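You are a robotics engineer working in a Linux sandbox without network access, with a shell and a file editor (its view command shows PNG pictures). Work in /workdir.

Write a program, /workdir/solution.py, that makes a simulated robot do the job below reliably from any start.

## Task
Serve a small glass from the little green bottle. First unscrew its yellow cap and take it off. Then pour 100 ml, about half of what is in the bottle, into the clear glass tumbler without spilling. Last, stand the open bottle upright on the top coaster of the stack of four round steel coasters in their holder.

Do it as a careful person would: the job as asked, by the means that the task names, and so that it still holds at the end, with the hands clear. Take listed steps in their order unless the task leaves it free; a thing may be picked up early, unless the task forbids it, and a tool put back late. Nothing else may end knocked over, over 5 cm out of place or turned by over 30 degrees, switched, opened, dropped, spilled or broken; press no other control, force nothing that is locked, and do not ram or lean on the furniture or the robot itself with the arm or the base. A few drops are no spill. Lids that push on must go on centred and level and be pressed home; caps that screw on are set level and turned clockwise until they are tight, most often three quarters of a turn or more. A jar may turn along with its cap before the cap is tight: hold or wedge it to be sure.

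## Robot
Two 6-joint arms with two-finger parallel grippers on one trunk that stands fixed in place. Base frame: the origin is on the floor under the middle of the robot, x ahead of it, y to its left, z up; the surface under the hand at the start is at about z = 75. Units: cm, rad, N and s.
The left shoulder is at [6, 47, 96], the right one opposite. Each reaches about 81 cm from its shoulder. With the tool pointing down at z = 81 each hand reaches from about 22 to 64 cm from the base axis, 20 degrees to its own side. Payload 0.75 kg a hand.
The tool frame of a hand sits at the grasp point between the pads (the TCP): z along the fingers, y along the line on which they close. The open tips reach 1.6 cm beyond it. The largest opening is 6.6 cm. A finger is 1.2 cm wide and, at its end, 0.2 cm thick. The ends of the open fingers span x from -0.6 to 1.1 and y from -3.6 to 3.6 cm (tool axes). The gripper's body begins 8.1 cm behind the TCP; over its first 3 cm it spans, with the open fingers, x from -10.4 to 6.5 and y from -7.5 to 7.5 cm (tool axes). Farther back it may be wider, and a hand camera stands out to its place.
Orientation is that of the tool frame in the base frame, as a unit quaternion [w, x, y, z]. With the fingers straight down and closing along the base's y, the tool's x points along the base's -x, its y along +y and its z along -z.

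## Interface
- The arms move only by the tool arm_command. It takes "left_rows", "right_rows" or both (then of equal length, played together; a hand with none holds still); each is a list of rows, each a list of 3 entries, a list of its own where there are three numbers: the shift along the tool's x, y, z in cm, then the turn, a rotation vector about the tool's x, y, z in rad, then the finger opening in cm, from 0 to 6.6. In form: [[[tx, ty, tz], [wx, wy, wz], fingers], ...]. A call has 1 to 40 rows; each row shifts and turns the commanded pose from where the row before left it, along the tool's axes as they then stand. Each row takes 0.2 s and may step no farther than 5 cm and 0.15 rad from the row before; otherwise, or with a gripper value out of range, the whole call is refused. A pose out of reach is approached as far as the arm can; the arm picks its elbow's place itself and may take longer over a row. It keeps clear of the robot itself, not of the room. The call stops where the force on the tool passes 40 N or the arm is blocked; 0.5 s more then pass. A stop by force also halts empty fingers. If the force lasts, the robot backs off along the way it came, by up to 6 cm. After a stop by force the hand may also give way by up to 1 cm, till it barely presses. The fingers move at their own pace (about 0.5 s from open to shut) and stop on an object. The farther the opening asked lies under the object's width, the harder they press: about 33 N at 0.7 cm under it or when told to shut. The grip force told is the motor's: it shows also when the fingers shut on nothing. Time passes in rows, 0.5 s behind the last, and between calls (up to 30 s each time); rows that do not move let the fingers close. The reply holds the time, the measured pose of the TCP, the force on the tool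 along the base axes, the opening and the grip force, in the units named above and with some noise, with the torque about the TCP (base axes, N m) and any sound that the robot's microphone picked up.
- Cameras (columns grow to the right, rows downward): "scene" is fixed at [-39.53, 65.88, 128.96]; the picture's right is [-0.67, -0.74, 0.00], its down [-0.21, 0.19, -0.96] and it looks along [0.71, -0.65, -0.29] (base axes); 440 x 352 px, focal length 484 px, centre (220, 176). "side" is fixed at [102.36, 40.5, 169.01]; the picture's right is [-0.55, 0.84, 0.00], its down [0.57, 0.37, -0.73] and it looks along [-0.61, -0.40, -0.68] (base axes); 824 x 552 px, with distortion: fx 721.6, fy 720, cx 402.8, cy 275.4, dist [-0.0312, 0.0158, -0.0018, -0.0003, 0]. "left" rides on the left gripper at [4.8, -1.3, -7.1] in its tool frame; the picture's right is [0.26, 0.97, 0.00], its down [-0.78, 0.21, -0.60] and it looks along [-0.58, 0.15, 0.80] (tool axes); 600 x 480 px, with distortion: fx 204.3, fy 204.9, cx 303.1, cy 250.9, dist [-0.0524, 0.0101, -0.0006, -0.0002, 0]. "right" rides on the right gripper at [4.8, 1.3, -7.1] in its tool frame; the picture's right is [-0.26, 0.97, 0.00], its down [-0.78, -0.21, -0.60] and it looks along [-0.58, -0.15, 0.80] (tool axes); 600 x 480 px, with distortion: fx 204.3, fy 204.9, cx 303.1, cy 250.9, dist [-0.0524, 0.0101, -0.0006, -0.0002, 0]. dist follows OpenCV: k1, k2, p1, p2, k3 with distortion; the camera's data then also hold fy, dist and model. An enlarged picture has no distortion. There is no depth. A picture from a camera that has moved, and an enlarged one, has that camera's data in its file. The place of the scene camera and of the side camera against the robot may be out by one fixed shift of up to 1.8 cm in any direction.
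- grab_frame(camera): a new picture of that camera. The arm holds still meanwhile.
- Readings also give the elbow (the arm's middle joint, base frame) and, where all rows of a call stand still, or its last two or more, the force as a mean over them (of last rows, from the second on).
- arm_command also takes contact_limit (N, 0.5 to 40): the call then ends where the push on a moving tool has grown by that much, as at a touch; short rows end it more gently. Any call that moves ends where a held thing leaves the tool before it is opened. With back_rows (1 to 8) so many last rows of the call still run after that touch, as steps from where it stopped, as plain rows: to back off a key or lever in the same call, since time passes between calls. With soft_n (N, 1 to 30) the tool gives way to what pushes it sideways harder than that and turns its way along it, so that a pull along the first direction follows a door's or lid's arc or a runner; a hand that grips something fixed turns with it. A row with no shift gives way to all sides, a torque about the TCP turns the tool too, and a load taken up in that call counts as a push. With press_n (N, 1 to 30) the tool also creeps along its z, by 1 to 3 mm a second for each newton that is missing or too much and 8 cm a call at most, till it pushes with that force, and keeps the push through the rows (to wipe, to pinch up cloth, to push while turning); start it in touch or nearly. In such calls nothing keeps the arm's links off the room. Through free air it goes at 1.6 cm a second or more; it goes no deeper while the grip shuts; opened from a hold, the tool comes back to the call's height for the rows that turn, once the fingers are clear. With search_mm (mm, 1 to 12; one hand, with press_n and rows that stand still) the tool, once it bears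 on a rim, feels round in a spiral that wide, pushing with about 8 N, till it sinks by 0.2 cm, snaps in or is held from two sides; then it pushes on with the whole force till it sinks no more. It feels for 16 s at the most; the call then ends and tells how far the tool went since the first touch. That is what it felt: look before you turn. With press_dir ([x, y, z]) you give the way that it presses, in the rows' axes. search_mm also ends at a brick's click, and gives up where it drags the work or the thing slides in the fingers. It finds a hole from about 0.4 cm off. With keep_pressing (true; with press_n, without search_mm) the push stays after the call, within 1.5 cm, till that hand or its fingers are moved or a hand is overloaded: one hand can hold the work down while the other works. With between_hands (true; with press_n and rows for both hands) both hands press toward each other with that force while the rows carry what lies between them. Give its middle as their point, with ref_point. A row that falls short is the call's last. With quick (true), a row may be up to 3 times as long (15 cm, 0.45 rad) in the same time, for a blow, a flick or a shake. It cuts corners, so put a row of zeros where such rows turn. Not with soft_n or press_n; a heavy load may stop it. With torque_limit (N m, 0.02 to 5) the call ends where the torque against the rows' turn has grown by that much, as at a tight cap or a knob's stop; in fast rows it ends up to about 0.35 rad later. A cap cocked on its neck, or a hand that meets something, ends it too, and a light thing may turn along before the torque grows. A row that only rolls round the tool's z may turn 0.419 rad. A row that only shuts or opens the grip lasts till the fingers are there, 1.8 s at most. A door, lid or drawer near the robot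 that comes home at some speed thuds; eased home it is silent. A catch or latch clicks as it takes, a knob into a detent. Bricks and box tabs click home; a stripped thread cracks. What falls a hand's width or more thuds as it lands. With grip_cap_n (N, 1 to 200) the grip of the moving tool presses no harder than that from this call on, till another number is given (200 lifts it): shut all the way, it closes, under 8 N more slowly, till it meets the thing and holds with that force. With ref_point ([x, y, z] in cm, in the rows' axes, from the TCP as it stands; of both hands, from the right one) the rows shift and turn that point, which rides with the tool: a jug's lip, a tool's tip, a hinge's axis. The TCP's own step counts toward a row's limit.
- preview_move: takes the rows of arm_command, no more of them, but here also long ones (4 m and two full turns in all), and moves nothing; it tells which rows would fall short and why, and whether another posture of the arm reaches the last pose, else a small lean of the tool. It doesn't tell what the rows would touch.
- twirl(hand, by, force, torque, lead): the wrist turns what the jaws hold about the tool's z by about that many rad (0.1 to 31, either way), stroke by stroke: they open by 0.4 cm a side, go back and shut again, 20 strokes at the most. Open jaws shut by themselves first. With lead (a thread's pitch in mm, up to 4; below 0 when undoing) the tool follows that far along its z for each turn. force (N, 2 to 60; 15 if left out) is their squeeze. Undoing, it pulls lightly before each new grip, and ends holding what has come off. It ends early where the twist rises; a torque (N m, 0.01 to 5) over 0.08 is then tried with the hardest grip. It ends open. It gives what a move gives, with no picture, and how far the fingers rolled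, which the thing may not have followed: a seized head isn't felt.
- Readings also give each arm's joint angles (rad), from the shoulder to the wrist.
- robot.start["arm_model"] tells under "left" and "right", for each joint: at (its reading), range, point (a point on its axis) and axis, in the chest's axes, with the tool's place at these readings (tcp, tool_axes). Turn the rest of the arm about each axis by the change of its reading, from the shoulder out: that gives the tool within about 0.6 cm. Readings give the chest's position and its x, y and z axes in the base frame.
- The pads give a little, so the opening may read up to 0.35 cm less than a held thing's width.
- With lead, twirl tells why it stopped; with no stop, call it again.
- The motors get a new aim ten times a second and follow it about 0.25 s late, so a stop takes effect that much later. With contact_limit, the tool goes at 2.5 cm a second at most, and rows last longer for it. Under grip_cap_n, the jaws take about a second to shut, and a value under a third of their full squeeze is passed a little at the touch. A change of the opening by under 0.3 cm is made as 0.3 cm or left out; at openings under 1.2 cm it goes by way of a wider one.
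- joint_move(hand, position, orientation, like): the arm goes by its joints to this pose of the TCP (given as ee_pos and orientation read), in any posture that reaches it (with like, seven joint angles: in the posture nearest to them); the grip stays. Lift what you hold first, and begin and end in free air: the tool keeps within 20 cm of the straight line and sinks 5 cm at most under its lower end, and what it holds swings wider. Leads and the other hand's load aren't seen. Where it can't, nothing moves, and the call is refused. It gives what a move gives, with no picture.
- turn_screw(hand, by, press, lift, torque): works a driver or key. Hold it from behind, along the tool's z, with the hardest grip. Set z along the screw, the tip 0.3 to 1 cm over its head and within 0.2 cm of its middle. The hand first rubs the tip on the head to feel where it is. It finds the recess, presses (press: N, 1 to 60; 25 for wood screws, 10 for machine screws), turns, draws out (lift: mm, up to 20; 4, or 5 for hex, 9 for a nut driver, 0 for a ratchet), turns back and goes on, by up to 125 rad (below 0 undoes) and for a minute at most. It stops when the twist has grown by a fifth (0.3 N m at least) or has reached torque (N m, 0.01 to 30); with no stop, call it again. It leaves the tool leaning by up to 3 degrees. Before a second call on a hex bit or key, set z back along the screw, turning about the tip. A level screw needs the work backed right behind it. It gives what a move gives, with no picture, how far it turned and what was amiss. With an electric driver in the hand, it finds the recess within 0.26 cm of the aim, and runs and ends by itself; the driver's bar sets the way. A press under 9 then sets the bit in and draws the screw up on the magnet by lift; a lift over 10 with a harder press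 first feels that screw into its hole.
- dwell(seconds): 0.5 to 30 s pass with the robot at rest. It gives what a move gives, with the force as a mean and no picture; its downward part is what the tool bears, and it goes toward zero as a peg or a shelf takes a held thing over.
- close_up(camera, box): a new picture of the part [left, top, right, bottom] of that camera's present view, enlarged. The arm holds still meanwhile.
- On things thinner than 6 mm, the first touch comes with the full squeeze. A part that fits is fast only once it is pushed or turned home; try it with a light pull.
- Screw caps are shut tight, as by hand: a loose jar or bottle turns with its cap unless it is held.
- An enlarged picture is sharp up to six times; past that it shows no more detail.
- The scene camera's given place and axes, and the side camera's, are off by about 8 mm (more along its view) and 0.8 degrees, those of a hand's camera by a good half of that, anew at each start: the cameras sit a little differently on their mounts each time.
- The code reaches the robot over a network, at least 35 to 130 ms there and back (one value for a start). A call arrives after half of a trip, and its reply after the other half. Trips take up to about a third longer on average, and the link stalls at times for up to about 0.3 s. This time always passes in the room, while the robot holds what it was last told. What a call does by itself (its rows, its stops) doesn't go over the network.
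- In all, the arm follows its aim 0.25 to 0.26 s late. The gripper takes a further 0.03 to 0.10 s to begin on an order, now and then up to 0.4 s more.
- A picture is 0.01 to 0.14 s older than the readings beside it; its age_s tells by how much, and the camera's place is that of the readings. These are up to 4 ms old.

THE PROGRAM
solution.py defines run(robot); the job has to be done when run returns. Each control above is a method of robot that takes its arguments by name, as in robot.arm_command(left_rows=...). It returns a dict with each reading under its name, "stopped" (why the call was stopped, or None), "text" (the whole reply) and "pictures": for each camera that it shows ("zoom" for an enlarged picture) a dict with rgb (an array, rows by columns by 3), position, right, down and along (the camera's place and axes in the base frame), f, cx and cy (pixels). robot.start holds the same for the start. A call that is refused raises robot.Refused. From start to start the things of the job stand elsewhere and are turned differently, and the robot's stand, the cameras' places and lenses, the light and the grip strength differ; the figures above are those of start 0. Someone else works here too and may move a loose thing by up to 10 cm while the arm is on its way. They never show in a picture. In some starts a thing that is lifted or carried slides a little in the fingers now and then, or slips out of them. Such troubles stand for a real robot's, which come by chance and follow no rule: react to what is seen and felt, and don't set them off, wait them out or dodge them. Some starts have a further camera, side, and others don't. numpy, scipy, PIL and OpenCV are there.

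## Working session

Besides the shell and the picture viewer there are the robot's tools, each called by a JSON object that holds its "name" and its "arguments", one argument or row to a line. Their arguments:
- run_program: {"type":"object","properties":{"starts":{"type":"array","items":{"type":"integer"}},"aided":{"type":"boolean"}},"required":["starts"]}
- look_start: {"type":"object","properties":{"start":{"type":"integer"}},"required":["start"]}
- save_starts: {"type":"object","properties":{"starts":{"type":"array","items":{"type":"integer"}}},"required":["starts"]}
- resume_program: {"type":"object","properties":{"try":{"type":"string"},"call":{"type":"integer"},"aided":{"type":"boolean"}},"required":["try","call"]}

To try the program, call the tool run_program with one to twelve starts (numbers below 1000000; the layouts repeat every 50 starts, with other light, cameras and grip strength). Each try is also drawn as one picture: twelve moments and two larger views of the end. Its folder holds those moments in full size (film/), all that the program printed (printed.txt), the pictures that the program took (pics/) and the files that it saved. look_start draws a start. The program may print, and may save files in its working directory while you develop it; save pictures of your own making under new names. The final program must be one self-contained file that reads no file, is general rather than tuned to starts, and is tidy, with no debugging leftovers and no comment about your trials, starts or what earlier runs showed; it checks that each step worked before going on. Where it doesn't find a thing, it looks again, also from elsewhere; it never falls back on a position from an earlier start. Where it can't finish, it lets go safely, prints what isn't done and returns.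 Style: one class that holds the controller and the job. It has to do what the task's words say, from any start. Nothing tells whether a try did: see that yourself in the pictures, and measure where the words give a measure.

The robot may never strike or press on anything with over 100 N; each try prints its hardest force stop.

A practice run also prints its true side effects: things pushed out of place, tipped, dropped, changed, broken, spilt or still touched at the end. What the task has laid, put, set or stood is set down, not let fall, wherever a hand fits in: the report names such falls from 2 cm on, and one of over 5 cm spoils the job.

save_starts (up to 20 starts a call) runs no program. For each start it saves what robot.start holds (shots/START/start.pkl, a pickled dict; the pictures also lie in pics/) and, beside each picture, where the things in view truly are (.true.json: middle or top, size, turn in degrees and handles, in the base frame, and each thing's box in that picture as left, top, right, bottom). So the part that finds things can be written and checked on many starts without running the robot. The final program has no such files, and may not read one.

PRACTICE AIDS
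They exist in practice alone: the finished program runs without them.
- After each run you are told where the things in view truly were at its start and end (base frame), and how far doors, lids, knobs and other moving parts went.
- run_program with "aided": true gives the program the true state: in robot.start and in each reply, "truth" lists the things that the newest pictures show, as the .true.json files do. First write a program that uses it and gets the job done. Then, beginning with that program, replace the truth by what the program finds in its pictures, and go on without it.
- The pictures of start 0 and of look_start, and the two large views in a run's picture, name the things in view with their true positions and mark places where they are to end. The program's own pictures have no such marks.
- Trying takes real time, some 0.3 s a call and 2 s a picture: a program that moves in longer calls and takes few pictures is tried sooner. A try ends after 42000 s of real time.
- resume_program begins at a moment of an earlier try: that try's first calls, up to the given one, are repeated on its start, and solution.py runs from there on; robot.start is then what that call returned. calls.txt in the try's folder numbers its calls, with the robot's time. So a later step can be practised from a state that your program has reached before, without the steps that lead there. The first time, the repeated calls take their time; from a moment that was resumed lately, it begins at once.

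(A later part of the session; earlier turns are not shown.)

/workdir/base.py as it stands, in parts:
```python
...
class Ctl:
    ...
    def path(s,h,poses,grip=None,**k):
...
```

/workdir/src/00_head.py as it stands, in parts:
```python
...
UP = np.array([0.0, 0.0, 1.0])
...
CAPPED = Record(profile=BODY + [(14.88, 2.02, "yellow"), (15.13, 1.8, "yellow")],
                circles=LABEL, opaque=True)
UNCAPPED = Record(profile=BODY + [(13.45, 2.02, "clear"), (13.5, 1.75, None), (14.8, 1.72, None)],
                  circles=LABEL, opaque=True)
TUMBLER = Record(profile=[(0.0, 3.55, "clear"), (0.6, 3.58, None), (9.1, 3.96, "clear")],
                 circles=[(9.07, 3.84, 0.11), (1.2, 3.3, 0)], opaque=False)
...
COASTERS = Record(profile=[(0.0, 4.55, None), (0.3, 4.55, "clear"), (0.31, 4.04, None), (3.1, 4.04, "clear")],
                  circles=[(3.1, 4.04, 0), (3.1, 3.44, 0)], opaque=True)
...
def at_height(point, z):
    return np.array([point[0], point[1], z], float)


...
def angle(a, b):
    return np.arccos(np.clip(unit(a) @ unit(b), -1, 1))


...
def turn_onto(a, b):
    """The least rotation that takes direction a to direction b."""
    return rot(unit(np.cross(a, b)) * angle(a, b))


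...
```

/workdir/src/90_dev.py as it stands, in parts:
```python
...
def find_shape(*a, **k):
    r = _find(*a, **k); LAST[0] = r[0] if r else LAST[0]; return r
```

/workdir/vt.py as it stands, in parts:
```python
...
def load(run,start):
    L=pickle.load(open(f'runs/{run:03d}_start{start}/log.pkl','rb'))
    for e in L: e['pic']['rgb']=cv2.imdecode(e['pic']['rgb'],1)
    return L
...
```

{"name": "run_program", "arguments": {
  "starts": [51,78,79,68],
  "aided": true
}}

```text
start 51: the program ran to its end; ended at 253 s after 176 calls; force stops 0; side effects: none; picture: runs/027_start51/film.png
truly, at the start (base frame, cm): smoothie bottle middle [38.5, 0.8, 82.4], turned 38.0 degrees; tumbler middle [59.4, -6.1, 79.6], turned 12.0 degrees; steel coaster middle [46.0, 19.0, 77.7], turned -90.0 degrees; lid middle [38.5, 0.8, 89.4], turned 38.0 degrees; steel coaster middle [46.0, 19.0, 77.0], turned -90.0 degrees; steel coaster middle [46.0, 19.0, 76.3], turned -90.0 degrees; steel coaster middle [46.0, 19.0, 75.6], turned -90.0 degrees; coaster holder middle [46.0, 19.0, 76.8], turned -90.0 degrees; paper tissue middle [27.3, 42.5, 87.3], its own corners [[26.3, 44.9, 81.0], [28.1, 39.9, 81.0], [28.4, 39.6, 93.5], [26.4, 45.6, 93.5]], 5% lying open; marble paperweight middle [58.3, 21.0, 78.6], turned -80.0 degrees; tissue box middle [27.2, 42.5, 81.4], turned -70.0 degrees
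truly, at the end (base frame, cm): smoothie bottle middle [46.3, 18.7, 85.5], turned 69.0 degrees; tumbler middle [59.4, -6.1, 79.6], turned 12.0 degrees; steel coaster middle [46.0, 19.0, 77.7], turned -90.0 degrees; lid middle [38.3, 7.1, 75.7], turned -39.0 degrees; paper tissue middle [27.3, 42.5, 87.3], its own corners [[26.3, 44.9, 81.0], [28.1, 39.9, 81.0], [28.4, 39.6, 93.5], [26.4, 45.6, 93.5]], 5% lying open; steel coaster middle [46.0, 19.0, 77.0], turned -90.0 degrees; steel coaster middle [46.0, 19.0, 76.3], turned -90.0 degrees; steel coaster middle [46.0, 19.0, 75.6], turned -90.0 degrees; coaster holder middle [46.0, 19.0, 76.8], turned -90.0 degrees; tissue box middle [27.2, 42.5, 81.4], turned -70.0 degrees; marble paperweight middle [58.3, 21.0, 78.6], turned -80.0 degrees; near keyboard ctrl key middle [71.1, 0.3, 76.9], slid to -0.0 (shut 0.0, open 0.4)
truly, parts that move: near keyboard ctrl key slides from 0 (shut) to 4 (open) mm: -0 at the start, -0 to -0 on the way, -0 at the end; near keyboard caps key slides from 0 (shut) to 4 (open) mm: -0 at the start, -0 to -0 on the way, -0 at the end; near keyboard shift key slides from 0 (shut) to 4 (open) mm: -0 at the start, -0 to -0 on the way, -0 at the end; near keyboard tab key slides from 0 (shut) to 4 (open) mm: -0 at the start, -0 to -0 on the way, -0 at the end; near keyboard accent key slides from 0 (shut) to 4 (open) mm: -0 at the start, -0 to -0 on the way, -0 at the end; near keyboard escape key slides from 0 (shut) to 4 (open) mm: -0 at the start, -0 to -0 on the way, -0 at the end; near keyboard one key slides from 0 (shut) to 4 (open) mm: -0 at the start, -0 to -0 on the way, -0 at the end; near keyboard function one key slides from 0 (shut) to 4 (open) mm: -0 at the start, -0 to -0 on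 the way, -0 at the end
About 100 ml are in the tumbler.
Done: unscrewing the cap
Done: pouring 100 ml
Done: standing the bottle on the coasters

start 78: the program ran to its end; ended at 615 s after 424 calls; force stops 0; side effects: something was spilt; picture: runs/027_start78/film.png
truly, at the start (base frame, cm): smoothie bottle middle [42.2, -9.2, 82.4], turned -125.0 degrees; tumbler middle [56.6, -4.8, 79.6], turned 54.0 degrees; steel coaster middle [46.0, 14.0, 77.7], turned -90.0 degrees; lid middle [42.2, -9.2, 89.4], turned -125.0 degrees; paper tissue middle [27.3, 37.5, 87.3], its own corners [[26.3, 39.9, 81.0], [28.1, 34.9, 81.0], [28.5, 34.6, 93.5], [26.4, 40.6, 93.5]], 5% lying open; steel coaster middle [46.0, 14.0, 77.0], turned -90.0 degrees; steel coaster middle [46.0, 14.0, 76.3], turned -90.0 degrees; steel coaster middle [46.0, 14.0, 75.6], turned -90.0 degrees; coaster holder middle [46.0, 14.0, 76.8], turned -90.0 degrees; tissue box middle [27.2, 37.5, 81.4], turned -70.0 degrees
truly, at the end (base frame, cm): smoothie bottle middle [32.9, -3.7, 82.4], turned -77.0 degrees; tumbler middle [56.6, -4.8, 79.6], turned 54.0 degrees; steel coaster middle [46.0, 14.0, 77.7], turned -90.0 degrees; paper tissue middle [27.3, 37.5, 87.3], its own corners [[26.3, 39.9, 81.0], [28.1, 34.9, 81.0], [28.5, 34.6, 93.5], [26.4, 40.6, 93.5]], 5% lying open; tissue box middle [27.2, 37.5, 81.4], turned -70.0 degrees; lid middle [37.2, 5.7, 75.7], turned 79.0 degrees; steel coaster middle [46.0, 14.0, 77.0], turned -90.0 degrees; steel coaster middle [46.0, 14.0, 76.3], turned -90.0 degrees; steel coaster middle [46.0, 14.0, 75.6], turned -90.0 degrees; coaster holder middle [46.0, 14.0, 76.8], turned -90.0 degrees; potted ivy middle [37.0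, 58.2, 84.1], turned -90.0 degrees
truly, parts that move: desk lamp arm turns from 0 (shut) to 60 (open) degrees: -0 at the start, -0 to -0 on the way, -0 at the end; wooden lamp tag turns from -8 (shut) to 68 (open) degrees: -0 at the start, -0 to -0 on the way, -0 at the end; near keyboard ctrl key slides from 0 (shut) to 4 (open) mm: -0 at the start, -0 to -0 on the way, -0 at the end; near keyboard accent key slides from 0 (shut) to 4 (open) mm: -0 at the start, -0 to -0 on the way, -0 at the end; near keyboard caps key slides from 0 (shut) to 4 (open) mm: -0 at the start, -0 to -0 on the way, -0 at the end; near keyboard tab key slides from 0 (shut) to 4 (open) mm: -0 at the start, -0 to -0 on the way, -0 at the end; near keyboard shift key slides from 0 (shut) to 4 (open) mm: -0 at the start, -0 to -0 on the way, -0 at the end; near keyboard escape key slides from 0 (shut) to 4 (open) mm: -0 at the start, -0 to -0 on the way, -0 at the end
Mishap: the left hand does not see the bottle
Mishap: the bottle has slid in the fingers
Mishap: the bottle has slipped out of the fingers
Mishap: the left hand does not see the bottle where expected
Mishap: the left hand does not see the bottle where expected
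Mishap: the left hand does not see the bottle where expected
Mishap: the left hand does not see the bottle where expected
Mishap: the left hand does not see the bottle where expected
About 100 ml are in the tumbler.
Done: unscrewing the cap
Done: pouring 100 ml
Not done: standing the bottle on the coasters

start 79: the program ran to its end; ended at 200 s after 137 calls; force stops 1, the hardest at 40 N; side effects: none; picture: runs/027_start79/film.png
truly, at the start (base frame, cm): smoothie bottle middle [37.5, -3.1, 82.4], turned -110.0 degrees; tumbler middle [51.7, -1.0, 79.6], turned -119.0 degrees; steel coaster middle [46.0, 19.0, 77.7], turned -90.0 degrees; lid middle [37.5, -3.1, 89.4], turned -110.0 degrees; steel coaster middle [46.0, 19.0, 77.0], turned -90.0 degrees; steel coaster middle [46.0, 19.0, 76.3], turned -90.0 degrees; steel coaster middle [46.0, 19.0, 75.6], turned -90.0 degrees; coaster holder middle [46.0, 19.0, 76.8], turned -90.0 degrees; paper tissue middle [27.3, 42.5, 87.3], its own corners [[26.3, 44.9, 81.0], [28.1, 39.9, 81.0], [28.5, 39.6, 93.5], [26.4, 45.6, 93.5]], 5% lying open; tissue box middle [27.2, 42.5, 81.4], turned -70.0 degrees; marble paperweight middle [63.5, 15.7, 78.6], turned -80.0 degrees
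truly, at the end (base frame, cm): smoothie bottle middle [47.1, 19.6, 85.5], turned -84.0 degrees; tumbler middle [51.7, -1.0, 79.6], turned -119.0 degrees; steel coaster middle [46.1, 18.9, 77.7], turned -90.0 degrees; lid middle [35.2, -4.5, 75.7], turned -38.0 degrees; paper tissue middle [27.3, 42.5, 87.3], its own corners [[26.3, 44.9, 81.0], [28.1, 39.9, 81.0], [28.5, 39.6, 93.5], [26.4, 45.6, 93.5]], 5% lying open; steel coaster middle [46.0, 19.0, 77.0], turned -90.0 degrees; steel coaster middle [46.0, 19.0, 76.3], turned -90.0 degrees; steel coaster middle [46.0, 19.0, 75.6], turned -90.0 degrees; coaster holder middle [46.0, 19.0, 76.8], turned -90.0 degrees; tissue box middle [27.2, 42.5, 81.4], turned -70.0 degrees; marble paperweight middle [63.5, 15.7, 78.6], turned -80.0 degrees
truly, parts that move: near keyboard escape key slides from 0 (shut) to 4 (open) mm: -0 at the start, -0 to -0 on the way, -0 at the end; near keyboard accent key slides from 0 (shut) to 4 (open) mm: -0 at the start, -0 to -0 on the way, -0 at the end; near keyboard tab key slides from 0 (shut) to 4 (open) mm: -0 at the start, -0 to -0 on the way, -0 at the end; near keyboard caps key slides from 0 (shut) to 4 (open) mm: -0 at the start, -0 to -0 on the way, -0 at the end; near keyboard ctrl key slides from 0 (shut) to 4 (open) mm: -0 at the start, -0 to -0 on the way, -0 at the end; near keyboard shift key slides from 0 (shut) to 4 (open) mm: -0 at the start, -0 to -0 on the way, -0 at the end; near keyboard one key slides from 0 (shut) to 4 (open) mm: -0 at the start, -0 to -0 on the way, -0 at the end; near keyboard fn key slides from 0 (shut) to 4 (open) mm: -0 at the start, -0 to -0 on the way, -0 at the end
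About 100 ml are in the tumbler.
Done: unscrewing the cap
Done: pouring 100 ml
Done: standing the bottle on the coasters

start 68: the program ran to its end; ended at 247 s after 178 calls; force stops 0; side effects: none; picture: runs/027_start68/film.png
truly, at the start (base frame, cm): smoothie bottle middle [40.9, 1.6, 82.4], turned 37.0 degrees; tumbler middle [58.9, 8.0, 79.6], turned -47.0 degrees; steel coaster middle [46.0, 19.0, 77.7], turned -90.0 degrees; lid middle [40.9, 1.6, 89.4], turned 37.0 degrees; steel coaster middle [46.0, 19.0, 77.0], turned -90.0 degrees; paper tissue middle [27.3, 42.5, 87.3], its own corners [[26.3, 44.9, 81.0], [28.1, 39.9, 81.0], [28.4, 39.6, 93.5], [26.4, 45.6, 93.5]], 5% lying open; steel coaster middle [46.0, 19.0, 76.3], turned -90.0 degrees; steel coaster middle [46.0, 19.0, 75.6], turned -90.0 degrees; coaster holder middle [46.0, 19.0, 76.8], turned -90.0 degrees; tissue box middle [27.2, 42.5, 81.4], turned -70.0 degrees; marble paperweight middle [63.5, 27.2, 78.6], turned -80.0 degrees; potted ivy middle [37.0, 63.2, 84.1], turned -90.0 degrees
truly, at the end (base frame, cm): smoothie bottle middle [46.5, 18.9, 85.5], turned 64.0 degrees; tumbler middle [58.9, 8.0, 79.6], turned -47.0 degrees; steel coaster middle [46.1, 19.0, 77.7], turned -91.0 degrees; lid middle [37.3, -6.1, 75.7], turned -175.0 degrees; paper tissue middle [27.3, 42.5, 87.3], its own corners [[26.3, 44.9, 81.0], [28.1, 39.9, 81.0], [28.4, 39.6, 93.5], [26.4, 45.6, 93.5]], 5% lying open; steel coaster middle [46.1, 19.0, 77.0], turned -91.0 degrees; steel coaster middle [46.1, 19.0, 76.3], turned -90.0 degrees; steel coaster middle [46.0, 19.0, 75.6], turned -90.0 degrees; coaster holder middle [46.0, 19.0, 76.8], turned -90.0 degrees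; tissue box middle [27.2, 42.5, 81.4], turned -70.0 degrees
truly, parts that move: near keyboard accent key slides from 0 (shut) to 4 (open) mm: -0 at the start, -0 to -0 on the way, -0 at the end; near keyboard ctrl key slides from 0 (shut) to 4 (open) mm: -0 at the start, -0 to -0 on the way, -0 at the end; near keyboard tab key slides from 0 (shut) to 4 (open) mm: -0 at the start, -0 to -0 on the way, -0 at the end; near keyboard escape key slides from 0 (shut) to 4 (open) mm: -0 at the start, -0 to -0 on the way, -0 at the end; near keyboard caps key slides from 0 (shut) to 4 (open) mm: -0 at the start, -0 to -0 on the way, -0 at the end; near keyboard shift key slides from 0 (shut) to 4 (open) mm: -0 at the start, -0 to -0 on the way, -0 at the end; near keyboard function one key slides from 0 (shut) to 4 (open) mm: -0 at the start, -0 to -0 on the way, -0 at the end; near keyboard fn key slides from 0 (shut) to 4 (open) mm: -0 at the start, -0 to -0 on the way, -0 at the end
Mishap: the left hand does not see the bottle where expected
Mishap: the bottle has slid in the fingers
About 100 ml are in the tumbler.
Done: unscrewing the cap
Done: pouring 100 ml
Done: standing the bottle on the coasters
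```

```bash
cd /workdir && grep -v -E '^  |Traceback|^$' runs/027_start78/notes.txt | cut -c1-250 | awk -F'[][ ]' '$2<=420'
```

```text
[3.3 w12 p7]  see l tumbler
[3.3 w14 p7]  see l coasters
[3.3 w17 p7]  see l bottle
[14.8 w35 p12]  see r tumbler q0.40 e[-0.92  0.85 -0.1 ] a0.9 0.39 0.38
[14.8 w37 p12]  see r coasters
[14.8 w39 p12]  see r bottle q0.59 e[-0.63  0.18  0.29] a1.0 0.56
[25.3 w56 p17]  see l tumbler q0.57 e[-3.6  -1.23 -1.07] a9.0 0.53 0.53
[25.3 w59 p17]  see l coasters q0.64 e[-1.61  0.07 -1.28] a8.7 0.63 0.38
[25.3 w62 p17]  see l bottle q0.81 e[-3.72  2.21 -1.59] a7.5 0.76 0.75 0.72
[36.8 w79 p22]  see r coasters q0.50 e[-1.01 -0.39 -0.97] a3.3 0.50 0.49 0.48
[36.8 w79 p22] survey tumbler [-2.26 -0.19] bottle [-2.17  1.2 ] coasters [-1.31 -0.16]
[36.8 w79 p22] BELIEF OFF bottle [ 5.  7. -0.]
[42.5 w86 p23]  see r bottle q0.40 e[ 0.37 -0.25 -0.24] a2.3
[42.5 w87 p24]  see r tumbler q0.41 e[ 0.1   1.95 -2.2 ] a3.1
[48.0 w93 p25]  see r bottle q0.59 e[ 0.64 -0.84 -0.47] a4.1
[49.7 w96 p26]  see r bottle q0.55 e[ 0.86 -0.81 -0.38] a4.3 0.55
[51.3 w99 p27]  see r bottle q0.50 e[ 0.94 -0.7  -0.25] a3.7
[54.4 w104 p27]  fingers right 4.0 5.05 at [43.32 -9.63 80.2 ] moved [ 0.04  0.03 -0.03] B[42.2, -9.2, 82.4] tilt 0 lid [42.2, -9.2, 89.4]
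[54.4 w104 p27] TAKE_BOTTLE  R [43.32 -9.63 80.2 ] [ 0.86  1.9   0.02 -0.79 -0.07] helper [ 45.12  25.94 109.05] B[42.2, -9.2, 82.4] tilt 0
[56.3 w110 p28]  grip h5.34 [-0.9  -0.   -0.43]  5.05
[60.2 w119 p29]  grip h5.39 [-0.91  0.   -0.43]  5.05
[60.2 w119 p29] CARRY  R [37.33  5.5  82.33] [ 0.94  1.56  0.   -0.53 -0.06] helper [ 45.14  25.95 109.02] B[36.1, 5.7, 84.4] tilt 1
[66.3 w130 p29]  lower right [37.33  5.5  82.33] [37.54  5.65 80.37] [0.1, 1.7, -1.9]
[66.3 w130 p29] STAND_AT  R [37.54  5.65 80.37] [ 1.    1.53 -0.01 -0.58 -0.05] helper [ 45.15  25.96 108.99] B[36.3, 5.8, 82.4] tilt 1
[67.7 w133 p29]  fingers right 6.6 6.6 at [37.49  5.65 80.28] moved [-0.05  0.   -0.09] B[36.4, 5.9, 82.4] tilt 0 lid [36.4, 5.9, 89.4]
[69.6 w138 p30]  see r bottle q0.61 e[ 1.08 -0.69 -0.11] a4.1
[71.7 w142 p31]  see r bottle q0.48 e[ 1.13 -0.62 -0.12] a4.5
[76.4 w151 p31]  fingers right 4.0 5.03 at [37.65  5.55 82.35] moved [-0.07  0.06  0.07] B[36.3, 5.9, 82.4] tilt 0 lid [36.3, 5.9, 89.4]
[76.4 w151 p31] REGRIP  R [37.65  5.55 82.35] [ 1.04  1.57  0.   -0.85 -0.07] helper [ 45.17  25.94 108.93] B[36.3, 5.9, 82.4] tilt 0
[81.5 w161 p32]  see l bottle q0.62 e[ 0.04 -0.33 -0.55] a7.8
[83.8 w167 p33]  see l bottle q0.61 e[ 0.25 -0.51 -0.11] a6.1
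[88.5 w176 p33]  fingers left 2.8 3.9 at [36.7   5.17 90.01] moved [-0.12 -0.1   0.02] B[36.2, 5.8, 82.4] tilt 0 lid [36.2, 5.8, 89.4]
[88.5 w176 p33] GRIP_CAP  R [37.51  5.5  82.37] [ 1.03  1.57  0.   -0.85 -0.07] helper [36.7   5.17 90.01] B[36.2, 5.8, 82.4] tilt 0
[103.8 w209 p33] UNSCREW True R [37.33  5.54 82.5 ] [ 1.03  1.58  0.   -0.86 -0.07] helper [36.48  5.33 92.74] B[36.0, 5.9, 82.5] tilt 0
[105.5 w213 p33] UNCAP  R [37.34  5.53 82.5 ] [ 1.03  1.58  0.   -0.86 -0.07] helper [31.98 11.74 97.06] B[36.0, 5.9, 82.5] tilt 0
[107.0 w226 p33]  fingers right 6.6 6.6 at [37.47  5.48 82.56] moved [ 0.13 -0.05  0.06] B[35.9, 5.8, 82.4] tilt 1 lid [31.3, 12.4, 96.5]
[109.0 w255 p34]  see r bottle q0.54 e[ 0.99 -0.33 -0.09] a2.7
[111.1 w283 p35]  see r bottle q0.52 e[ 1.02 -0.31 -0.02] a2.9
[115.7 w302 p35]  fingers right 4.0 5.03 at [37.19  5.87 80.44] moved [ 0.01 -0.05  0.01] B[35.9, 5.8, 82.4] tilt 0 lid [31.2, 12.5, 96.6]
[115.7 w302 p35] REGRIP  R [37.19  5.87 80.44] [ 0.98  1.52  0.07 -0.5  -0.09] helper [31.85 11.85 97.21] B[35.9, 5.8, 82.4] tilt 0
[117.7 w309 p36]  grip h6.45 [-0.91 -0.01 -0.41]  4.9
[121.1 w318 p37]  grip h6.98 [-0.91 -0.02 -0.41]  4.9
[121.1 w318 p37] CARRY  R [31.24 -4.64 82.77] [ 0.72  2.05  0.01 -0.78 -0.05] helper [31.83 11.86 97.27] B[29.8, -4.9, 83.5] tilt 1
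[134.8 w346 p37]  lower left [37.28  5.42 78.66] [37.36  5.41 76.39] [-16.7, 20.9, 12.4]
[136.2 w349 p37]  fingers left 5.6 5.52 at [37.05  4.75 76.51] moved [-0.31 -0.66  0.12] B[29.8, -5.0, 83.8] tilt 2 lid [37.2, 5.7, 75.7]
[138.9 w354 p37] PUT_CAP_DOWN  R [31.26 -4.77 83.09] [ 0.71  2.05  0.   -0.78 -0.05] helper [38.    5.78 95.87] B[29.8, -5.0, 83.9] tilt 2
[138.9 w354 p37] BELIEF OFF tumbler [-4. -8.  0.]
[143.7 w364 p38]  see l tumbler q0.58 e[-3.1  -1.57 -1.89] a9.8
[143.7 w364 p38] WATCH  R [31.28 -4.79 83.2 ] [ 0.71  2.06  0.   -0.78 -0.05] helper [50.48  8.56 96.63] B[29.8, -5.1, 84.0] tilt 2
[147.3 w376 p39]  grip h6.76 [-0.92 -0.05 -0.39]  4.88
[149.9 w382 p40]  grip h6.76 [-0.92 -0.04 -0.38]  4.88
[151.9 w387 p41]  grip h6.62 [-0.94 -0.07 -0.34]  4.88
[151.9 w387 p41] CARRY  R [45.    3.37 88.35] [ 0.86  1.42 -0.76 -0.36  0.54] helper [50.49  8.66 96.26] B[43.5, 2.9, 88.8] tilt 2
[154.3 w392 p42]  grip h6.78 [-0.92 -0.02 -0.4 ]  4.88
[154.3 w394 p43]  refit tumbler q0.57 [-0.08 -0.1  -0.06] 0.3
[154.3 w396 p44]  cmp tumbler q0.40 dplace [ 5.68  5.03 -0.83] daxis 1.9 tilt 13.7 mid [-13.45   4.33  14.44] true (array([-12.5,   7.2,  14. ]), 15)
[160.6 w408 p45]  grip h6.96 [-0.9  -0.01 -0.43]  4.88
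[160.6 w410 p46]  refit tumbler q0.36 [-0.24  0.33  0.2 ] 0.8
[165.4 w419 p47] RECOVER the left hand does not see the bottle
[166.6 w422 p47]  fingers left 6.6 6.55 at [50.52  8.71 95.97] moved [ 0.    0.   -0.02] B[49.1, 8.0, 87.2] tilt 6 lid [37.2, 5.7, 75.7]
[173.4 w439 p47] LET_GO  R [50.8   8.65 87.32] [ 1.12  0.99 -1.01 -0.33  0.82] helper [ 28.06  19.19 109.19] B[49.2, 8.1, 87.6] tilt 6
[181.9 w464 p48]  grip h6.66 [-0.9   0.   -0.45]  4.88
[186.2 w476 p49]  grip h6.88 [-0.89 -0.02 -0.45]  4.86
[186.2 w476 p49] CARRY  R [46.2   0.28 84.04] [ 0.9   1.51  0.02 -0.4  -0.08] helper [ 27.96  19.25 109.21] B[44.5, 0.0, 84.5] tilt 4
[194.2 w493 p49]  lower right [46.2   0.28 84.04] [46.22  0.58 81.94] [-0.6, 0.9, -0.1]
[194.2 w493 p49] STAND_AT  R [46.22  0.58 81.94] [ 0.96  1.49  0.01 -0.45 -0.07] helper [ 27.92  19.26 109.26] B[44.6, 0.3, 82.5] tilt 2
[195.0 w502 p54]  see l tumbler
[195.0 w504 p54]  see l coasters
[204.7 w527 p59]  see l tumbler q0.58 e[-3.77 -1.12 -1.07] a9.0 0.54 0.54
[204.7 w529 p59]  see l coasters q0.62 e[-1.67  0.4  -1.51] a8.1 0.61 0.40 0.40
[213.3 w550 p64]  see l tumbler q0.59 e[-2.22 -2.12 -0.34] a9.2 0.59 0.59 0.57
[213.3 w552 p64]  see l coasters q0.77 e[-0.8  -0.85 -0.33] a9.9 0.77
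[213.3 w552 p64] survey tumbler [-3.   -1.62] bottle [1.62 0.28] coasters [-1.23 -0.22]
[222.7 w570 p65]  see l tumbler q0.55 e[-3.23 -1.57 -2.  ] a9.9
[222.7 w570 p65] WATCH  R [46.22  0.54 81.93] [ 0.96  1.49  0.01 -0.44 -0.07] helper [53.63 12.78 95.76] B[44.6, 0.3, 82.4] tilt 1
[224.4 w584 p65]  fingers right 6.6 6.55 at [46.23  0.54 81.94] moved [0.01 0.   0.01] B[44.7, 0.4, 82.4] tilt 0 lid [37.2, 5.7, 75.7]
[225.8 w587 p66]  see r bottle q0.58 e[ 0.95 -0.7  -0.19] a3.3
[227.9 w592 p67]  see r bottle q0.56 e[ 0.93 -0.69 -0.19] a4.3
[231.8 w600 p67]  fingers right 4.0 5.08 at [45.97 -0.13 80.2 ] moved [ 0.06 -0.01 -0.02] B[44.8, 0.3, 82.4] tilt 0 lid [37.2, 5.7, 75.7]
[231.8 w600 p67] REGRIP  R [45.97 -0.13 80.2 ] [ 1.01  1.52  0.09 -0.58 -0.11] helper [53.6  12.82 95.42] B[44.8, 0.3, 82.4] tilt 0
[233.8 w605 p68]  grip h5.28 [-0.91  0.   -0.4 ]  5.08
[235.8 w611 p69]  grip h5.30 [-0.91  0.   -0.4 ]  5.07
[237.6 w615 p70]  grip h5.37 [-0.92  0.   -0.4 ]  5.07
[240.7 w639 p71]  grip h10.31 [-0.93  0.01 -0.36]  4.84
[240.7 w639 p71] RECOVER the bottle has slid in the fingers
[242.5 w643 p71]  fingers left 6.6 6.55 at [53.59 12.8  95.21] moved [ 0.    0.   -0.03] B[42.1, 2.6, 82.5] tilt 2 lid [37.2, 5.7, 75.7]
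[249.3 w663 p71] LET_GO  R [43.63  2.85 85.4 ] [ 0.91  1.5  -0.42 -0.5   0.25] helper [ 28.03  19.08 109.17] B[42.2, 2.7, 82.5] tilt 2
[251.7 w670 p71]  lower right [43.63  2.85 85.4 ] [43.81  2.97 85.42] [-1.4, -1.2, 1.5]
[252.4 w681 p76]  see l tumbler
[252.4 w683 p76]  see l coasters
[262.1 w708 p81]  see l tumbler q0.59 e[-3.84 -1.11 -1.09] a9.0 0.56 0.53 0.38
[262.1 w711 p81]  see l coasters q0.62 e[-1.66  0.44 -1.5 ] a8.0 0.61 0.40 0.39
[270.9 w733 p86]  see l tumbler q0.60 e[-2.11 -2.22 -0.41] a9.2 0.60 0.58 0.58
[270.9 w736 p86]  see l coasters q0.79 e[-0.81 -0.85 -0.35] a9.9 0.78
[270.9 w736 p86] survey tumbler [-2.97 -1.66] bottle [1.41 0.17] coasters [-1.24 -0.2 ]
[280.5 w752 p87]  see l tumbler q0.53 e[-2.9  -1.12 -2.  ] a9.0
[280.5 w752 p87] WATCH  R [43.84  2.96 85.41] [ 0.91  1.5  -0.42 -0.52  0.25] helper [53.65 12.58 95.87] B[42.4, 2.8, 82.5] tilt 2
[282.0 w765 p87]  fingers right 6.6 6.6 at [43.84  2.94 85.38] moved [ 0.   -0.02 -0.03] B[42.3, 2.5, 82.4] tilt 0 lid [37.2, 5.7, 75.7]
[283.4 w786 p88]  see r bottle q0.55 e[ 0.97 -0.57 -0.09] a3.4
[285.6 w817 p89]  see r bottle q0.51 e[ 1.06 -0.56 -0.07] a3.3
[288.8 w848 p89]  fingers right 4.0 5.07 at [43.42  2.32 80.07] moved [-0.03  0.07 -0.05] B[42.2, 2.6, 82.4] tilt 1 lid [37.2, 5.7, 75.7]
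[288.8 w848 p89] REGRIP  R [43.42  2.32 80.07] [ 1.01  1.49 -0.34 -0.53  0.17] helper [53.65 12.66 95.53] B[42.2, 2.6, 82.4] tilt 1
[291.0 w854 p90]  grip h5.08 [-0.91  0.02 -0.42]  5.05
[292.5 w859 p91]  grip h5.06 [-0.91  0.02 -0.42]  5.05
[294.0 w863 p92]  grip h5.00 [-0.91  0.02 -0.42]  5.05
[296.7 w892 p92] STOP arm_command stopped in row 4 (right hand): the held thing left the tool; the commanded pose is now the measured one ['t: 296.7', "right joints allow a turn about the tool's z of: [2.618, -3.491]", 'stopped in row 4 (right hand):
[296.7 w892 p92] RECOVER the bottle has slipped out of the fingers
[297.9 w912 p92]  fingers left 6.6 6.55 at [53.67 12.68 95.36] moved [-0.01 -0.01 -0.01] B[44.0, 3.9, 82.4] tilt 1 lid [37.2, 5.7, 75.7]
[304.6 w1012 p92] LET_GO  R [45.3   4.05 87.59] [ 0.9   1.4  -0.67 -0.41  0.47] helper [ 27.7   19.15 108.85] B[44.1, 3.9, 82.4] tilt 0
[305.9 w1031 p92]  fingers right 6.6 6.6 at [45.32  4.02 87.53] moved [ 0.02 -0.03 -0.06] B[44.1, 3.9, 82.4] tilt 0 lid [37.2, 5.7, 75.7]
[312.5 w1070 p92] LET_GO  R [ 27.84 -19.15 108.36] [-0.27  1.92 -0.05  0.74  0.09] helper [ 27.56  19.25 108.73] B[44.1, 3.9, 82.4] tilt 0
[313.4 w1080 p97]  see l tumbler q0.53 e[-2.46 -3.68 -0.37] a9.3 0.47 0.43
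[313.4 w1082 p97]  see l coasters
[313.4 w1086 p97]  see l bottle
[323.3 w1113 p102]  see r tumbler q0.44 e[-0.94  0.98 -0.4 ] a1.3 0.42 0.40
[323.3 w1115 p102]  see r coasters
[323.3 w1119 p102]  see r bottle q0.57 e[-1.66  0.09 -0.06] a1.5 0.56 0.56 0.55
[336.1 w1157 p107]  see l coasters q0.55 e[-1.88  1.16 -1.53] a7.6 0.54 0.39 0.38
[336.1 w1160 p107]  see l bottle q0.73 e[-2.73  0.24 -1.6 ] a8.7 0.73 0.67
[345.6 w1186 p112]  see r coasters
[351.6 w1203 p117]  see l coasters q0.71 e[-0.89 -0.85 -0.13] a9.9 0.70
[351.6 w1203 p117] survey tumbler [-1.7 -1. ] bottle [-2.19  0.16] coasters [-1.38  0.16]
[357.8 w1216 p118]  see r bottle q0.51 e[-0.07 -0.25 -0.  ] a1.4
[357.8 w1218 p119]  see r tumbler q0.48 e[1.22 0.73 0.36] a1.5
[362.8 w1227 p120]  see r bottle q0.56 e[ 0.81 -0.58 -0.33] a3.8 0.43
[364.5 w1230 p121]  see r bottle q0.57 e[ 0.96 -0.56 -0.23] a3.4
[366.0 w1234 p122]  see r bottle q0.49 e[ 1.12 -0.43 -0.06] a2.1
[369.4 w1240 p122]  fingers right 4.0 4.96 at [45.48  3.85 80.27] moved [ 0.02  0.09 -0.03] B[44.1, 3.9, 82.4] tilt 0 lid [37.2, 5.7, 75.7]
[369.4 w1240 p122] TAKE_BOTTLE  R [45.48  3.85 80.27] [ 1.05  1.37 -0.   -0.41 -0.04] helper [ 36.14  14.77 112.46] B[44.1, 3.9, 82.4] tilt 0
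[373.4 w1248 p123]  see l tumbler q0.50 e[-3.57 -0.88 -2.15] a9.0
[373.4 w1248 p123] WATCH  R [45.53  3.89 80.27] [ 1.05  1.37 -0.   -0.41 -0.04] helper [54.82 15.31 95.4 ] B[44.2, 3.9, 82.4] tilt 0
[375.7 w1254 p124]  grip h5.41 [-0.9   0.01 -0.44]  4.96
[379.0 w1262 p125]  grip h5.38 [-0.9   0.01 -0.44]  4.96
[380.6 w1266 p126]  grip h5.43 [-0.9   0.01 -0.44]  4.96
[382.2 w1270 p127]  grip h5.40 [-0.9   0.01 -0.44]  4.96
[382.2 w1270 p127] CARRY  R [44.39  4.04 86.76] [ 0.9   1.41 -0.71 -0.38  0.52] helper [54.82 15.42 94.88] B[43.1, 4.0, 88.7] tilt 1
[385.4 w1278 p128]  grip h5.38 [-0.9   0.01 -0.44]  4.96
[385.4 w1279 p129]  refit tumbler q0.49 [-0.2   0.02  0.01] 0.2
[385.4 w1281 p130]  cmp tumbler q0.66 dplace [4.22 0.1  0.36] daxis 0.5 tilt 15.2 mid [-11.99   8.91  13.3 ] true (array([-12.3,   7.7,  15.8]), 15)
[389.2 w1288 p131]  grip h5.41 [-0.9   0.02 -0.44]  4.96
[389.2 w1290 p132]  refit tumbler q0.49 [-0.04 -0.02  0.02] 0.1
[389.2 w1291 p133]  cmp tumbler q0.63 dplace [ 0.01  0.4  -0.05] daxis 0.6 tilt 31.5 mid [-6.54  7.72 13.53] true (array([-6.5,  6.5, 15.6]), 32)
[391.4 w1295 p134]  grip h5.59 [-0.89 -0.01 -0.45]  4.9
[391.4 w1298 p135]  refit tumbler q0.49 [-0.01 -0.    0.  ] 0.1
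[391.4 w1299 p136]  cmp tumbler q0.55 dplace [0.32 0.17 0.2 ] daxis 1.0 tilt 45.7 mid [-6.35  7.5  12.44] true (array([-6. ,  6. , 14.2]), 46)
[397.4 w1313 p137]  gauge 0.0 tilt 52.7 [51.54  2.39 88.03] B[50.9, 1.1, 89.0] tilt 53
[401.2 w1322 p137] POUR  R [49.46  5.05 88.26] [ 1.01  1.25 -0.62 -0.49  0.43] helper [54.78 15.49 94.53] B[47.8, 4.5, 89.9] tilt 11
[401.2 w1322 p137] BELIEF OFF coasters [-7. -4.  0.]
[410.6 w1345 p138]  grip h5.55 [-0.9  -0.01 -0.44]  4.9
[415.2 w1355 p139]  grip h5.53 [-0.9  -0.02 -0.44]  4.9
[415.2 w1355 p139] CARRY  R [34.19 -3.58 81.96] [ 0.76  1.93  0.01 -0.65 -0.07] helper [ 28.06  19.09 109.19] B[32.8, -3.8, 84.0] tilt 1
```

View /workdir/runs/027_start78/film.png

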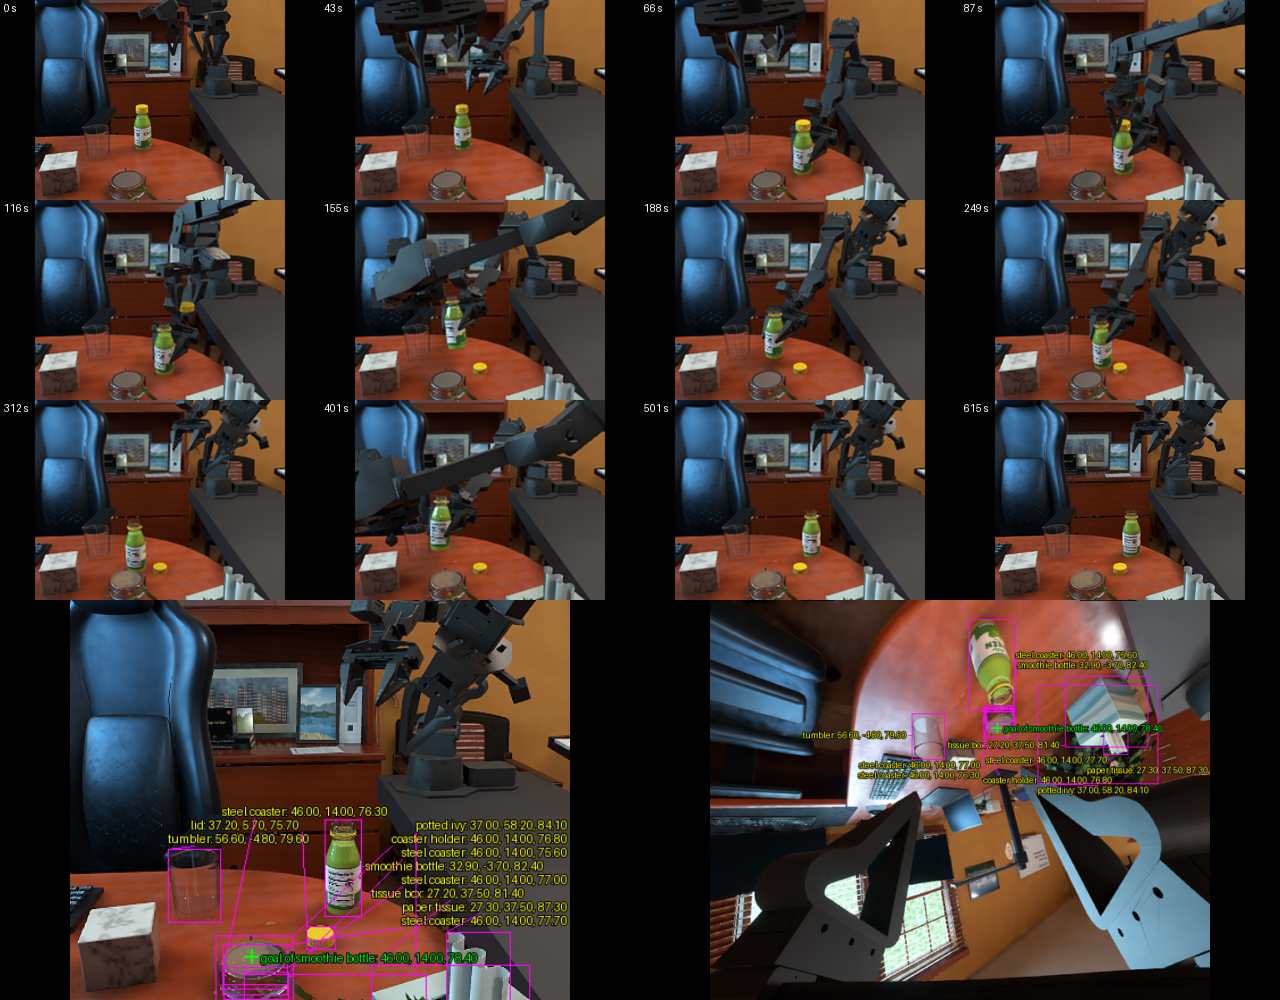

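```bash
cd /workdir && cat > /tmp/chk9.py <<'E'
import pickle,glob,sys,numpy as np,cv2
sys.path.insert(0,'.')
exec(''.join(open(f).read() for f in sorted(glob.glob('src/[0-7]*.py'))))
np.set_printoptions(suppress=True,precision=1,linewidth=200)
from multiprocessing import Pool
L=pickle.load(open('runs/027_start78/log.pkl','rb'))
def one(i):
    w=L[i]; pos=w['pose'][w['hand']][0]; out=[]
    if w['tag']=='survey':
        pics=[dict(v['pic'],rgb=cv2.imdecode(v['pic']['rgb'],1)) for v in L[i+1:i+5]]; todo=[(TUMBLER,None,'tumbler'),(COASTERS,None,'coaster holder'),(CAPPED,None,'smoothie bottle')]
    else:
        pics=[dict(w['pic'],rgb=cv2.imdecode(w['pic']['rgb'],1))]; todo=[(UNCAPPED,w['places']['bottle'],'smoothie bottle')]
    for sh,near,n in todo:
        t=w['truth'].get(n,L[20]['truth'][n])['centre']
        for g in find_shape(pics,sh,near)[:2]:
            place=pos+turn_onto(g.axis,UP)@(g.foot-pos)
            out.append(f"{n[:3]} {g.quality:.2f} e{(place-at_height(t,75))} a{np.degrees(angle(g.axis,UP)):.1f}")
    return i,w['t'],w['hand'],w['q'][w['hand']],out
idx=[i for i,e in enumerate(L) if e['hand']=='left' and (e['tag']=='bottle' and e['t']>400 or e['tag']=='survey' and not e['box'] and e['t']<30)]
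with Pool(4) as p:
    for r in p.map(one,idx): print(*r)
E
python3 /tmp/chk9.py; for d in runs/02[3-7]_start*; do echo -n "${d:5} "; grep ' see ' $d/notes.txt | grep -o -E 'see . \w+ q[0-9.]+ e\[[^]]*\] a[0-9.]+' | awk '{h=$2; a=substr($NF,2)+0; if(a>m[h])m[h]=a; s[h]+=a; n[h]++} END{printf "l max %.1f mean %.1f | r max %.1f mean %.1f\n", m["l"], s["l"]/n["l"], m["r"], s["r"]/n["r"]}'; done; grep -v -E '^  |Traceback|^$' runs/027_start79/notes.txt | cut -c1-250 | awk -F'[][ ]' '$2>=125'
```

```text
2 3.3 left [-1.  -0.2  1.9  0.2  0.9 -0.4] ['tum 0.50 e[-2.9 -4.   0.6] a10.4', 'tum 0.47 e[-2.9 -3.9  0.8] a10.3', 'coa 0.82 e[-1.1 -2.6 -0.7] a11.2', 'coa 0.78 e[-1.1 -2.6 -0.7] a11.1', 'smo 0.72 e[-3.8 -1.4  0.4] a10.3', 'smo 0.71 e[-3.7 -1.4  0.4] a10.3']
12 25.3 left [-0.2  0.3  1.3 -0.6  1.4  1.3] ['tum 0.57 e[-3.6 -1.2 -1.1] a9.0', 'tum 0.53 e[-3.7 -1.2 -1.3] a8.9', 'coa 0.64 e[-1.6  0.1 -1.3] a8.7', 'coa 0.63 e[-1.6  0.3 -1.5] a8.3', 'smo 0.81 e[-3.7  2.2 -1.6] a7.5', 'smo 0.76 e[-3.8  1.5 -1.2] a8.2']
139 430.9 left [-1.1  0.2  1.9  0.   0.2 -0.1] ['smo 0.67 e[-2.9 -1.5 -0. ] a10.0']
141 437.2 left [-1.   0.7  2.   0.4 -0.7 -0.1] ['smo 0.62 e[-4.5 -1.8 -0.8] a8.2', 'smo 0.46 e[-3.2 -4.7 -0.1] a8.7']
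142 439.9 left [-1.1  0.8  1.9  0.2 -0.7  0.1] []
158 483.3 left [-1.1  0.1  2.   0.   0.2  0. ] ['smo 0.68 e[-3.3 -1.6 -0.2] a10.1']
174 524.8 left [-1.1  0.1  2.   0.   0.2  0. ] ['smo 0.68 e[-3.2 -1.6 -0.2] a10.2']
190 566.7 left [-1.1  0.1  2.  -0.   0.2  0. ] ['smo 0.68 e[-3.2 -1.6 -0.2] a10.2']
206 605.3 left [-1.1  0.2  2.   0.   0.2  0. ] ['smo 0.67 e[-3.  -1.6 -0.2] a10.1']
023_start0 l max 4.7 mean 2.4 | r max 4.7 mean 3.4
023_start15 l max 2.6 mean 1.3 | r max 7.8 mean 2.5
023_start2 l max 3.4 mean 1.2 | r max 8.8 mean 2.5
023_start7 l max 4.0 mean 2.8 | r max 5.6 mean 4.7
024_start11 l max 4.6 mean 2.6 | r max 3.4 mean 1.7
024_start12 l max 5.6 mean 3.3 | r max 3.4 mean 2.3
024_start13 l max 4.7 mean 2.9 | r max 2.3 mean 1.2
024_start19 l max 2.1 mean 1.0 | r max 4.2 mean 3.7
024_start4 l max 5.3 mean 4.2 | r max 3.1 mean 1.7
024_start5 l max 3.4 mean 2.0 | r max 4.0 mean 2.2
024_start6 l max 4.6 mean 3.8 | r max 4.1 mean 3.0
024_start8 l max 4.1 mean 3.3 | r max 1.6 mean 1.1
025_start10 l max 3.3 mean 1.5 | r max 2.7 mean 1.9
025_start14 l max 2.3 mean 1.1 | r max 5.9 mean 3.6
025_start16 l max 4.4 mean 2.7 | r max 3.3 mean 1.3
025_start17 l max 2.7 mean 1.0 | r max 5.4 mean 4.9
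025_start18 l max 2.6 mean 1.6 | r max 2.9 mean 2.5
025_start20 l max 2.9 mean 1.8 | r max 6.8 mean 4.6
025_start21 l max 5.2 mean 2.8 | r max 3.9 mean 2.3
025_start22 l max 5.2 mean 3.6 | r max 2.0 mean 1.6
025_start24 l max 3.6 mean 3.2 | r max 3.0 mean 1.6
026_start1 l max 3.8 mean 2.4 | r max 4.5 mean 3.7
026_start23 l max 5.1 mean 4.1 | r max 4.7 mean 2.9
026_start25 l max 3.3 mean 2.7 | r max 4.5 mean 3.1
026_start26 l max 4.7 mean 3.6 | r max 2.4 mean 1.4
026_start27 l max 1.1 mean 0.8 | r max 3.8 mean 1.9
026_start28 l max 10.0 mean 7.6 | r max 4.0 mean 3.0
026_start29 l max 2.7 mean 1.6 | r max 5.4 mean 2.0
026_start3 l max 5.4 mean 3.1 | r max 2.6 mean 1.0
026_start9 l max 2.9 mean 1.9 | r max 8.1 mean 5.2
027_start51 l max 3.3 mean 2.1 | r max 4.8 mean 3.9
027_start68 l max 2.5 mean 1.3 | r max 3.6 mean 2.8
027_start78 l max 10.0 mean 8.7 | r max 4.5 mean 2.5
027_start79 l max 2.7 mean 1.5 | r max 2.4 mean 1.3
[131.1 w259 p28]  see r tumbler q0.47 e[ 0.87 -0.6   0.27] a0.8
[131.1 w259 p28] WATCH  L [30.79  7.61 82.98] [ 0.69  2.16 -0.01 -0.86 -0.02] helper [ 43.48 -28.09  96.34] B[30.9, 8.1, 84.6] tilt 1
[134.1 w266 p29]  grip h5.72 [-0.9  -0.   -0.45]  5.1
[136.2 w271 p30]  grip h5.88 [-0.9  -0.01 -0.44]  5.01
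[138.5 w276 p31]  grip h5.88 [-0.9  -0.01 -0.44]  5.01
[140.3 w281 p32]  grip h5.88 [-0.9  -0.01 -0.44]  5.01
[143.2 w288 p33]  grip h5.89 [-0.9  -0.01 -0.43]  5.01
[143.2 w288 p33] CARRY  L [ 43.02 -10.64  86.9 ] [ 1.02  1.14  1.13 -0.28 -1.02] helper [ 43.4  -28.08  96.11] B[43.5, -9.7, 88.7] tilt 1
[146.3 w295 p34]  grip h5.92 [-0.9  -0.01 -0.43]  5.01
[146.3 w297 p35]  refit tumbler q0.34 [-0.11 -0.18  0.05] 0.4
[146.3 w299 p36]  cmp tumbler q0.61 dplace [-1.12 -1.14  0.89] daxis 1.6 tilt 15.7 mid [-7.19 -7.12 12.55] true (array([-6.8, -7.5, 15. ]), 17)
[149.3 w304 p37]  grip h5.86 [-0.9  -0.01 -0.43]  5.01
[149.3 w306 p38]  refit tumbler q0.37 [ 0.06  0.05 -0.02] 0.4
[149.3 w307 p39]  cmp tumbler q0.63 dplace [ 0.08  0.16 -0.21] daxis 2.4 tilt 32.3 mid [-7.9  -7.23 13.29] true (array([-7.1, -7.2, 15.4]), 34)
[153.0 w313 p40]  grip h5.90 [-0.9  -0.01 -0.43]  5.01
[153.0 w315 p41]  refit tumbler q0.37 [ 0.23  0.64 -0.29] 0.7
[153.0 w316 p42]  cmp tumbler q0.60 dplace [ 0.4   0.76 -0.21] daxis 2.2 tilt 42.5 mid [-7.56 -7.44 13.1 ] true (array([-6.1, -6.6, 14.8]), 44)
[159.2 w326 p43]  gauge 0.0 tilt 54.2 [45.1  -8.24 88.12] B[46.3, -6.5, 89.0] tilt 54
[163.1 w334 p43] POUR  L [ 42.38 -10.75  87.9 ] [ 1.03  1.23  0.59 -0.52 -0.5 ] helper [ 43.38 -28.08  95.95] B[42.6, -9.6, 89.3] tilt 12
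[163.1 w334 p43] BELIEF OFF coasters [-7. -4.  0.]
[167.3 w343 p44]  grip h5.89 [-0.9  -0.01 -0.44]  5.01
[173.6 w357 p45]  grip h5.90 [-0.9  -0.01 -0.44]  5.01
[175.1 w363 p46]  grip h5.92 [-0.9  -0.01 -0.44]  5.01
[178.2 w371 p47]  grip h5.59 [-0.91 -0.02 -0.41]  5.01
[178.2 w371 p47] CARRY  L [38.64 14.84 87.01] [ 0.53  2.16 -0.58 -0.74  0.22] helper [ 43.37 -28.09  95.88] B[38.2, 15.2, 88.4] tilt 1
[183.7 w383 p48]  see r coasters q0.40 e[ 1.31 -0.3  -1.13] a2.4
[183.7 w383 p48] WATCH  L [38.62 14.94 87.03] [ 0.53  2.16 -0.58 -0.74  0.22] helper [28.82  1.13 99.5 ] B[38.2, 15.3, 88.5] tilt 1
[183.7 w384 p49]  cmp coasters q0.62 dplace [ 0.06  0.45 -0.46] daxis 2.7 tilt 1.7 mid [-8.75 -4.22 12.29] true (array([-7.8, -3.7, 13.5]), 1)
[186.8 w390 p50]  cmp coasters q0.59 dplace [-0.26 -0.02  0.43] daxis 1.0 tilt 1.4 mid [ 0.25  0.01 10.18] true (array([ 1. ,  0.6, 11.7]), 0)
[187.9 w393 p51]  cmp coasters q0.57 dplace [ 0.22  0.26 -0.18] daxis 0.4 tilt 0.7 mid [-0.12 -0.25 10.06] true (array([ 0.8,  0.5, 11.4]), 1)
[192.2 w402 p51]  lower left [47.31 19.24 84.36] [47.54 19.14 84.04] [0.4, -2.3, -3.8]
[192.2 w403 p52]  cmp coasters q0.58 dplace [-0.01  0.03 -0.06] daxis 1.1 tilt 0.4 mid [ 0.21 -0.29  9.11] true (array([ 1.2,  0.5, 10.4]), 0)
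[194.0 w406 p52]  fingers left 6.6 6.6 at [47.51 19.17 83.97] moved [-0.03  0.03 -0.07] B[47.1, 19.6, 85.5] tilt 0 lid [35.2, -4.5, 75.7]
[199.9 w413 p52] LET_GO  L [ 28.26  19.1  107.83] [-0.2   1.85  0.26  0.88 -0.42] helper [28.73  1.12 99.19] B[47.1, 19.6, 85.5] tilt 0
[199.9 w414 p53] STAND_ON_COASTERS  L [ 28.26  19.1  107.83] [-0.2   1.85  0.26  0.88 -0.42] helper [28.73  1.12 99.19] B[47.1, 19.6, 85.5] tilt 0
```

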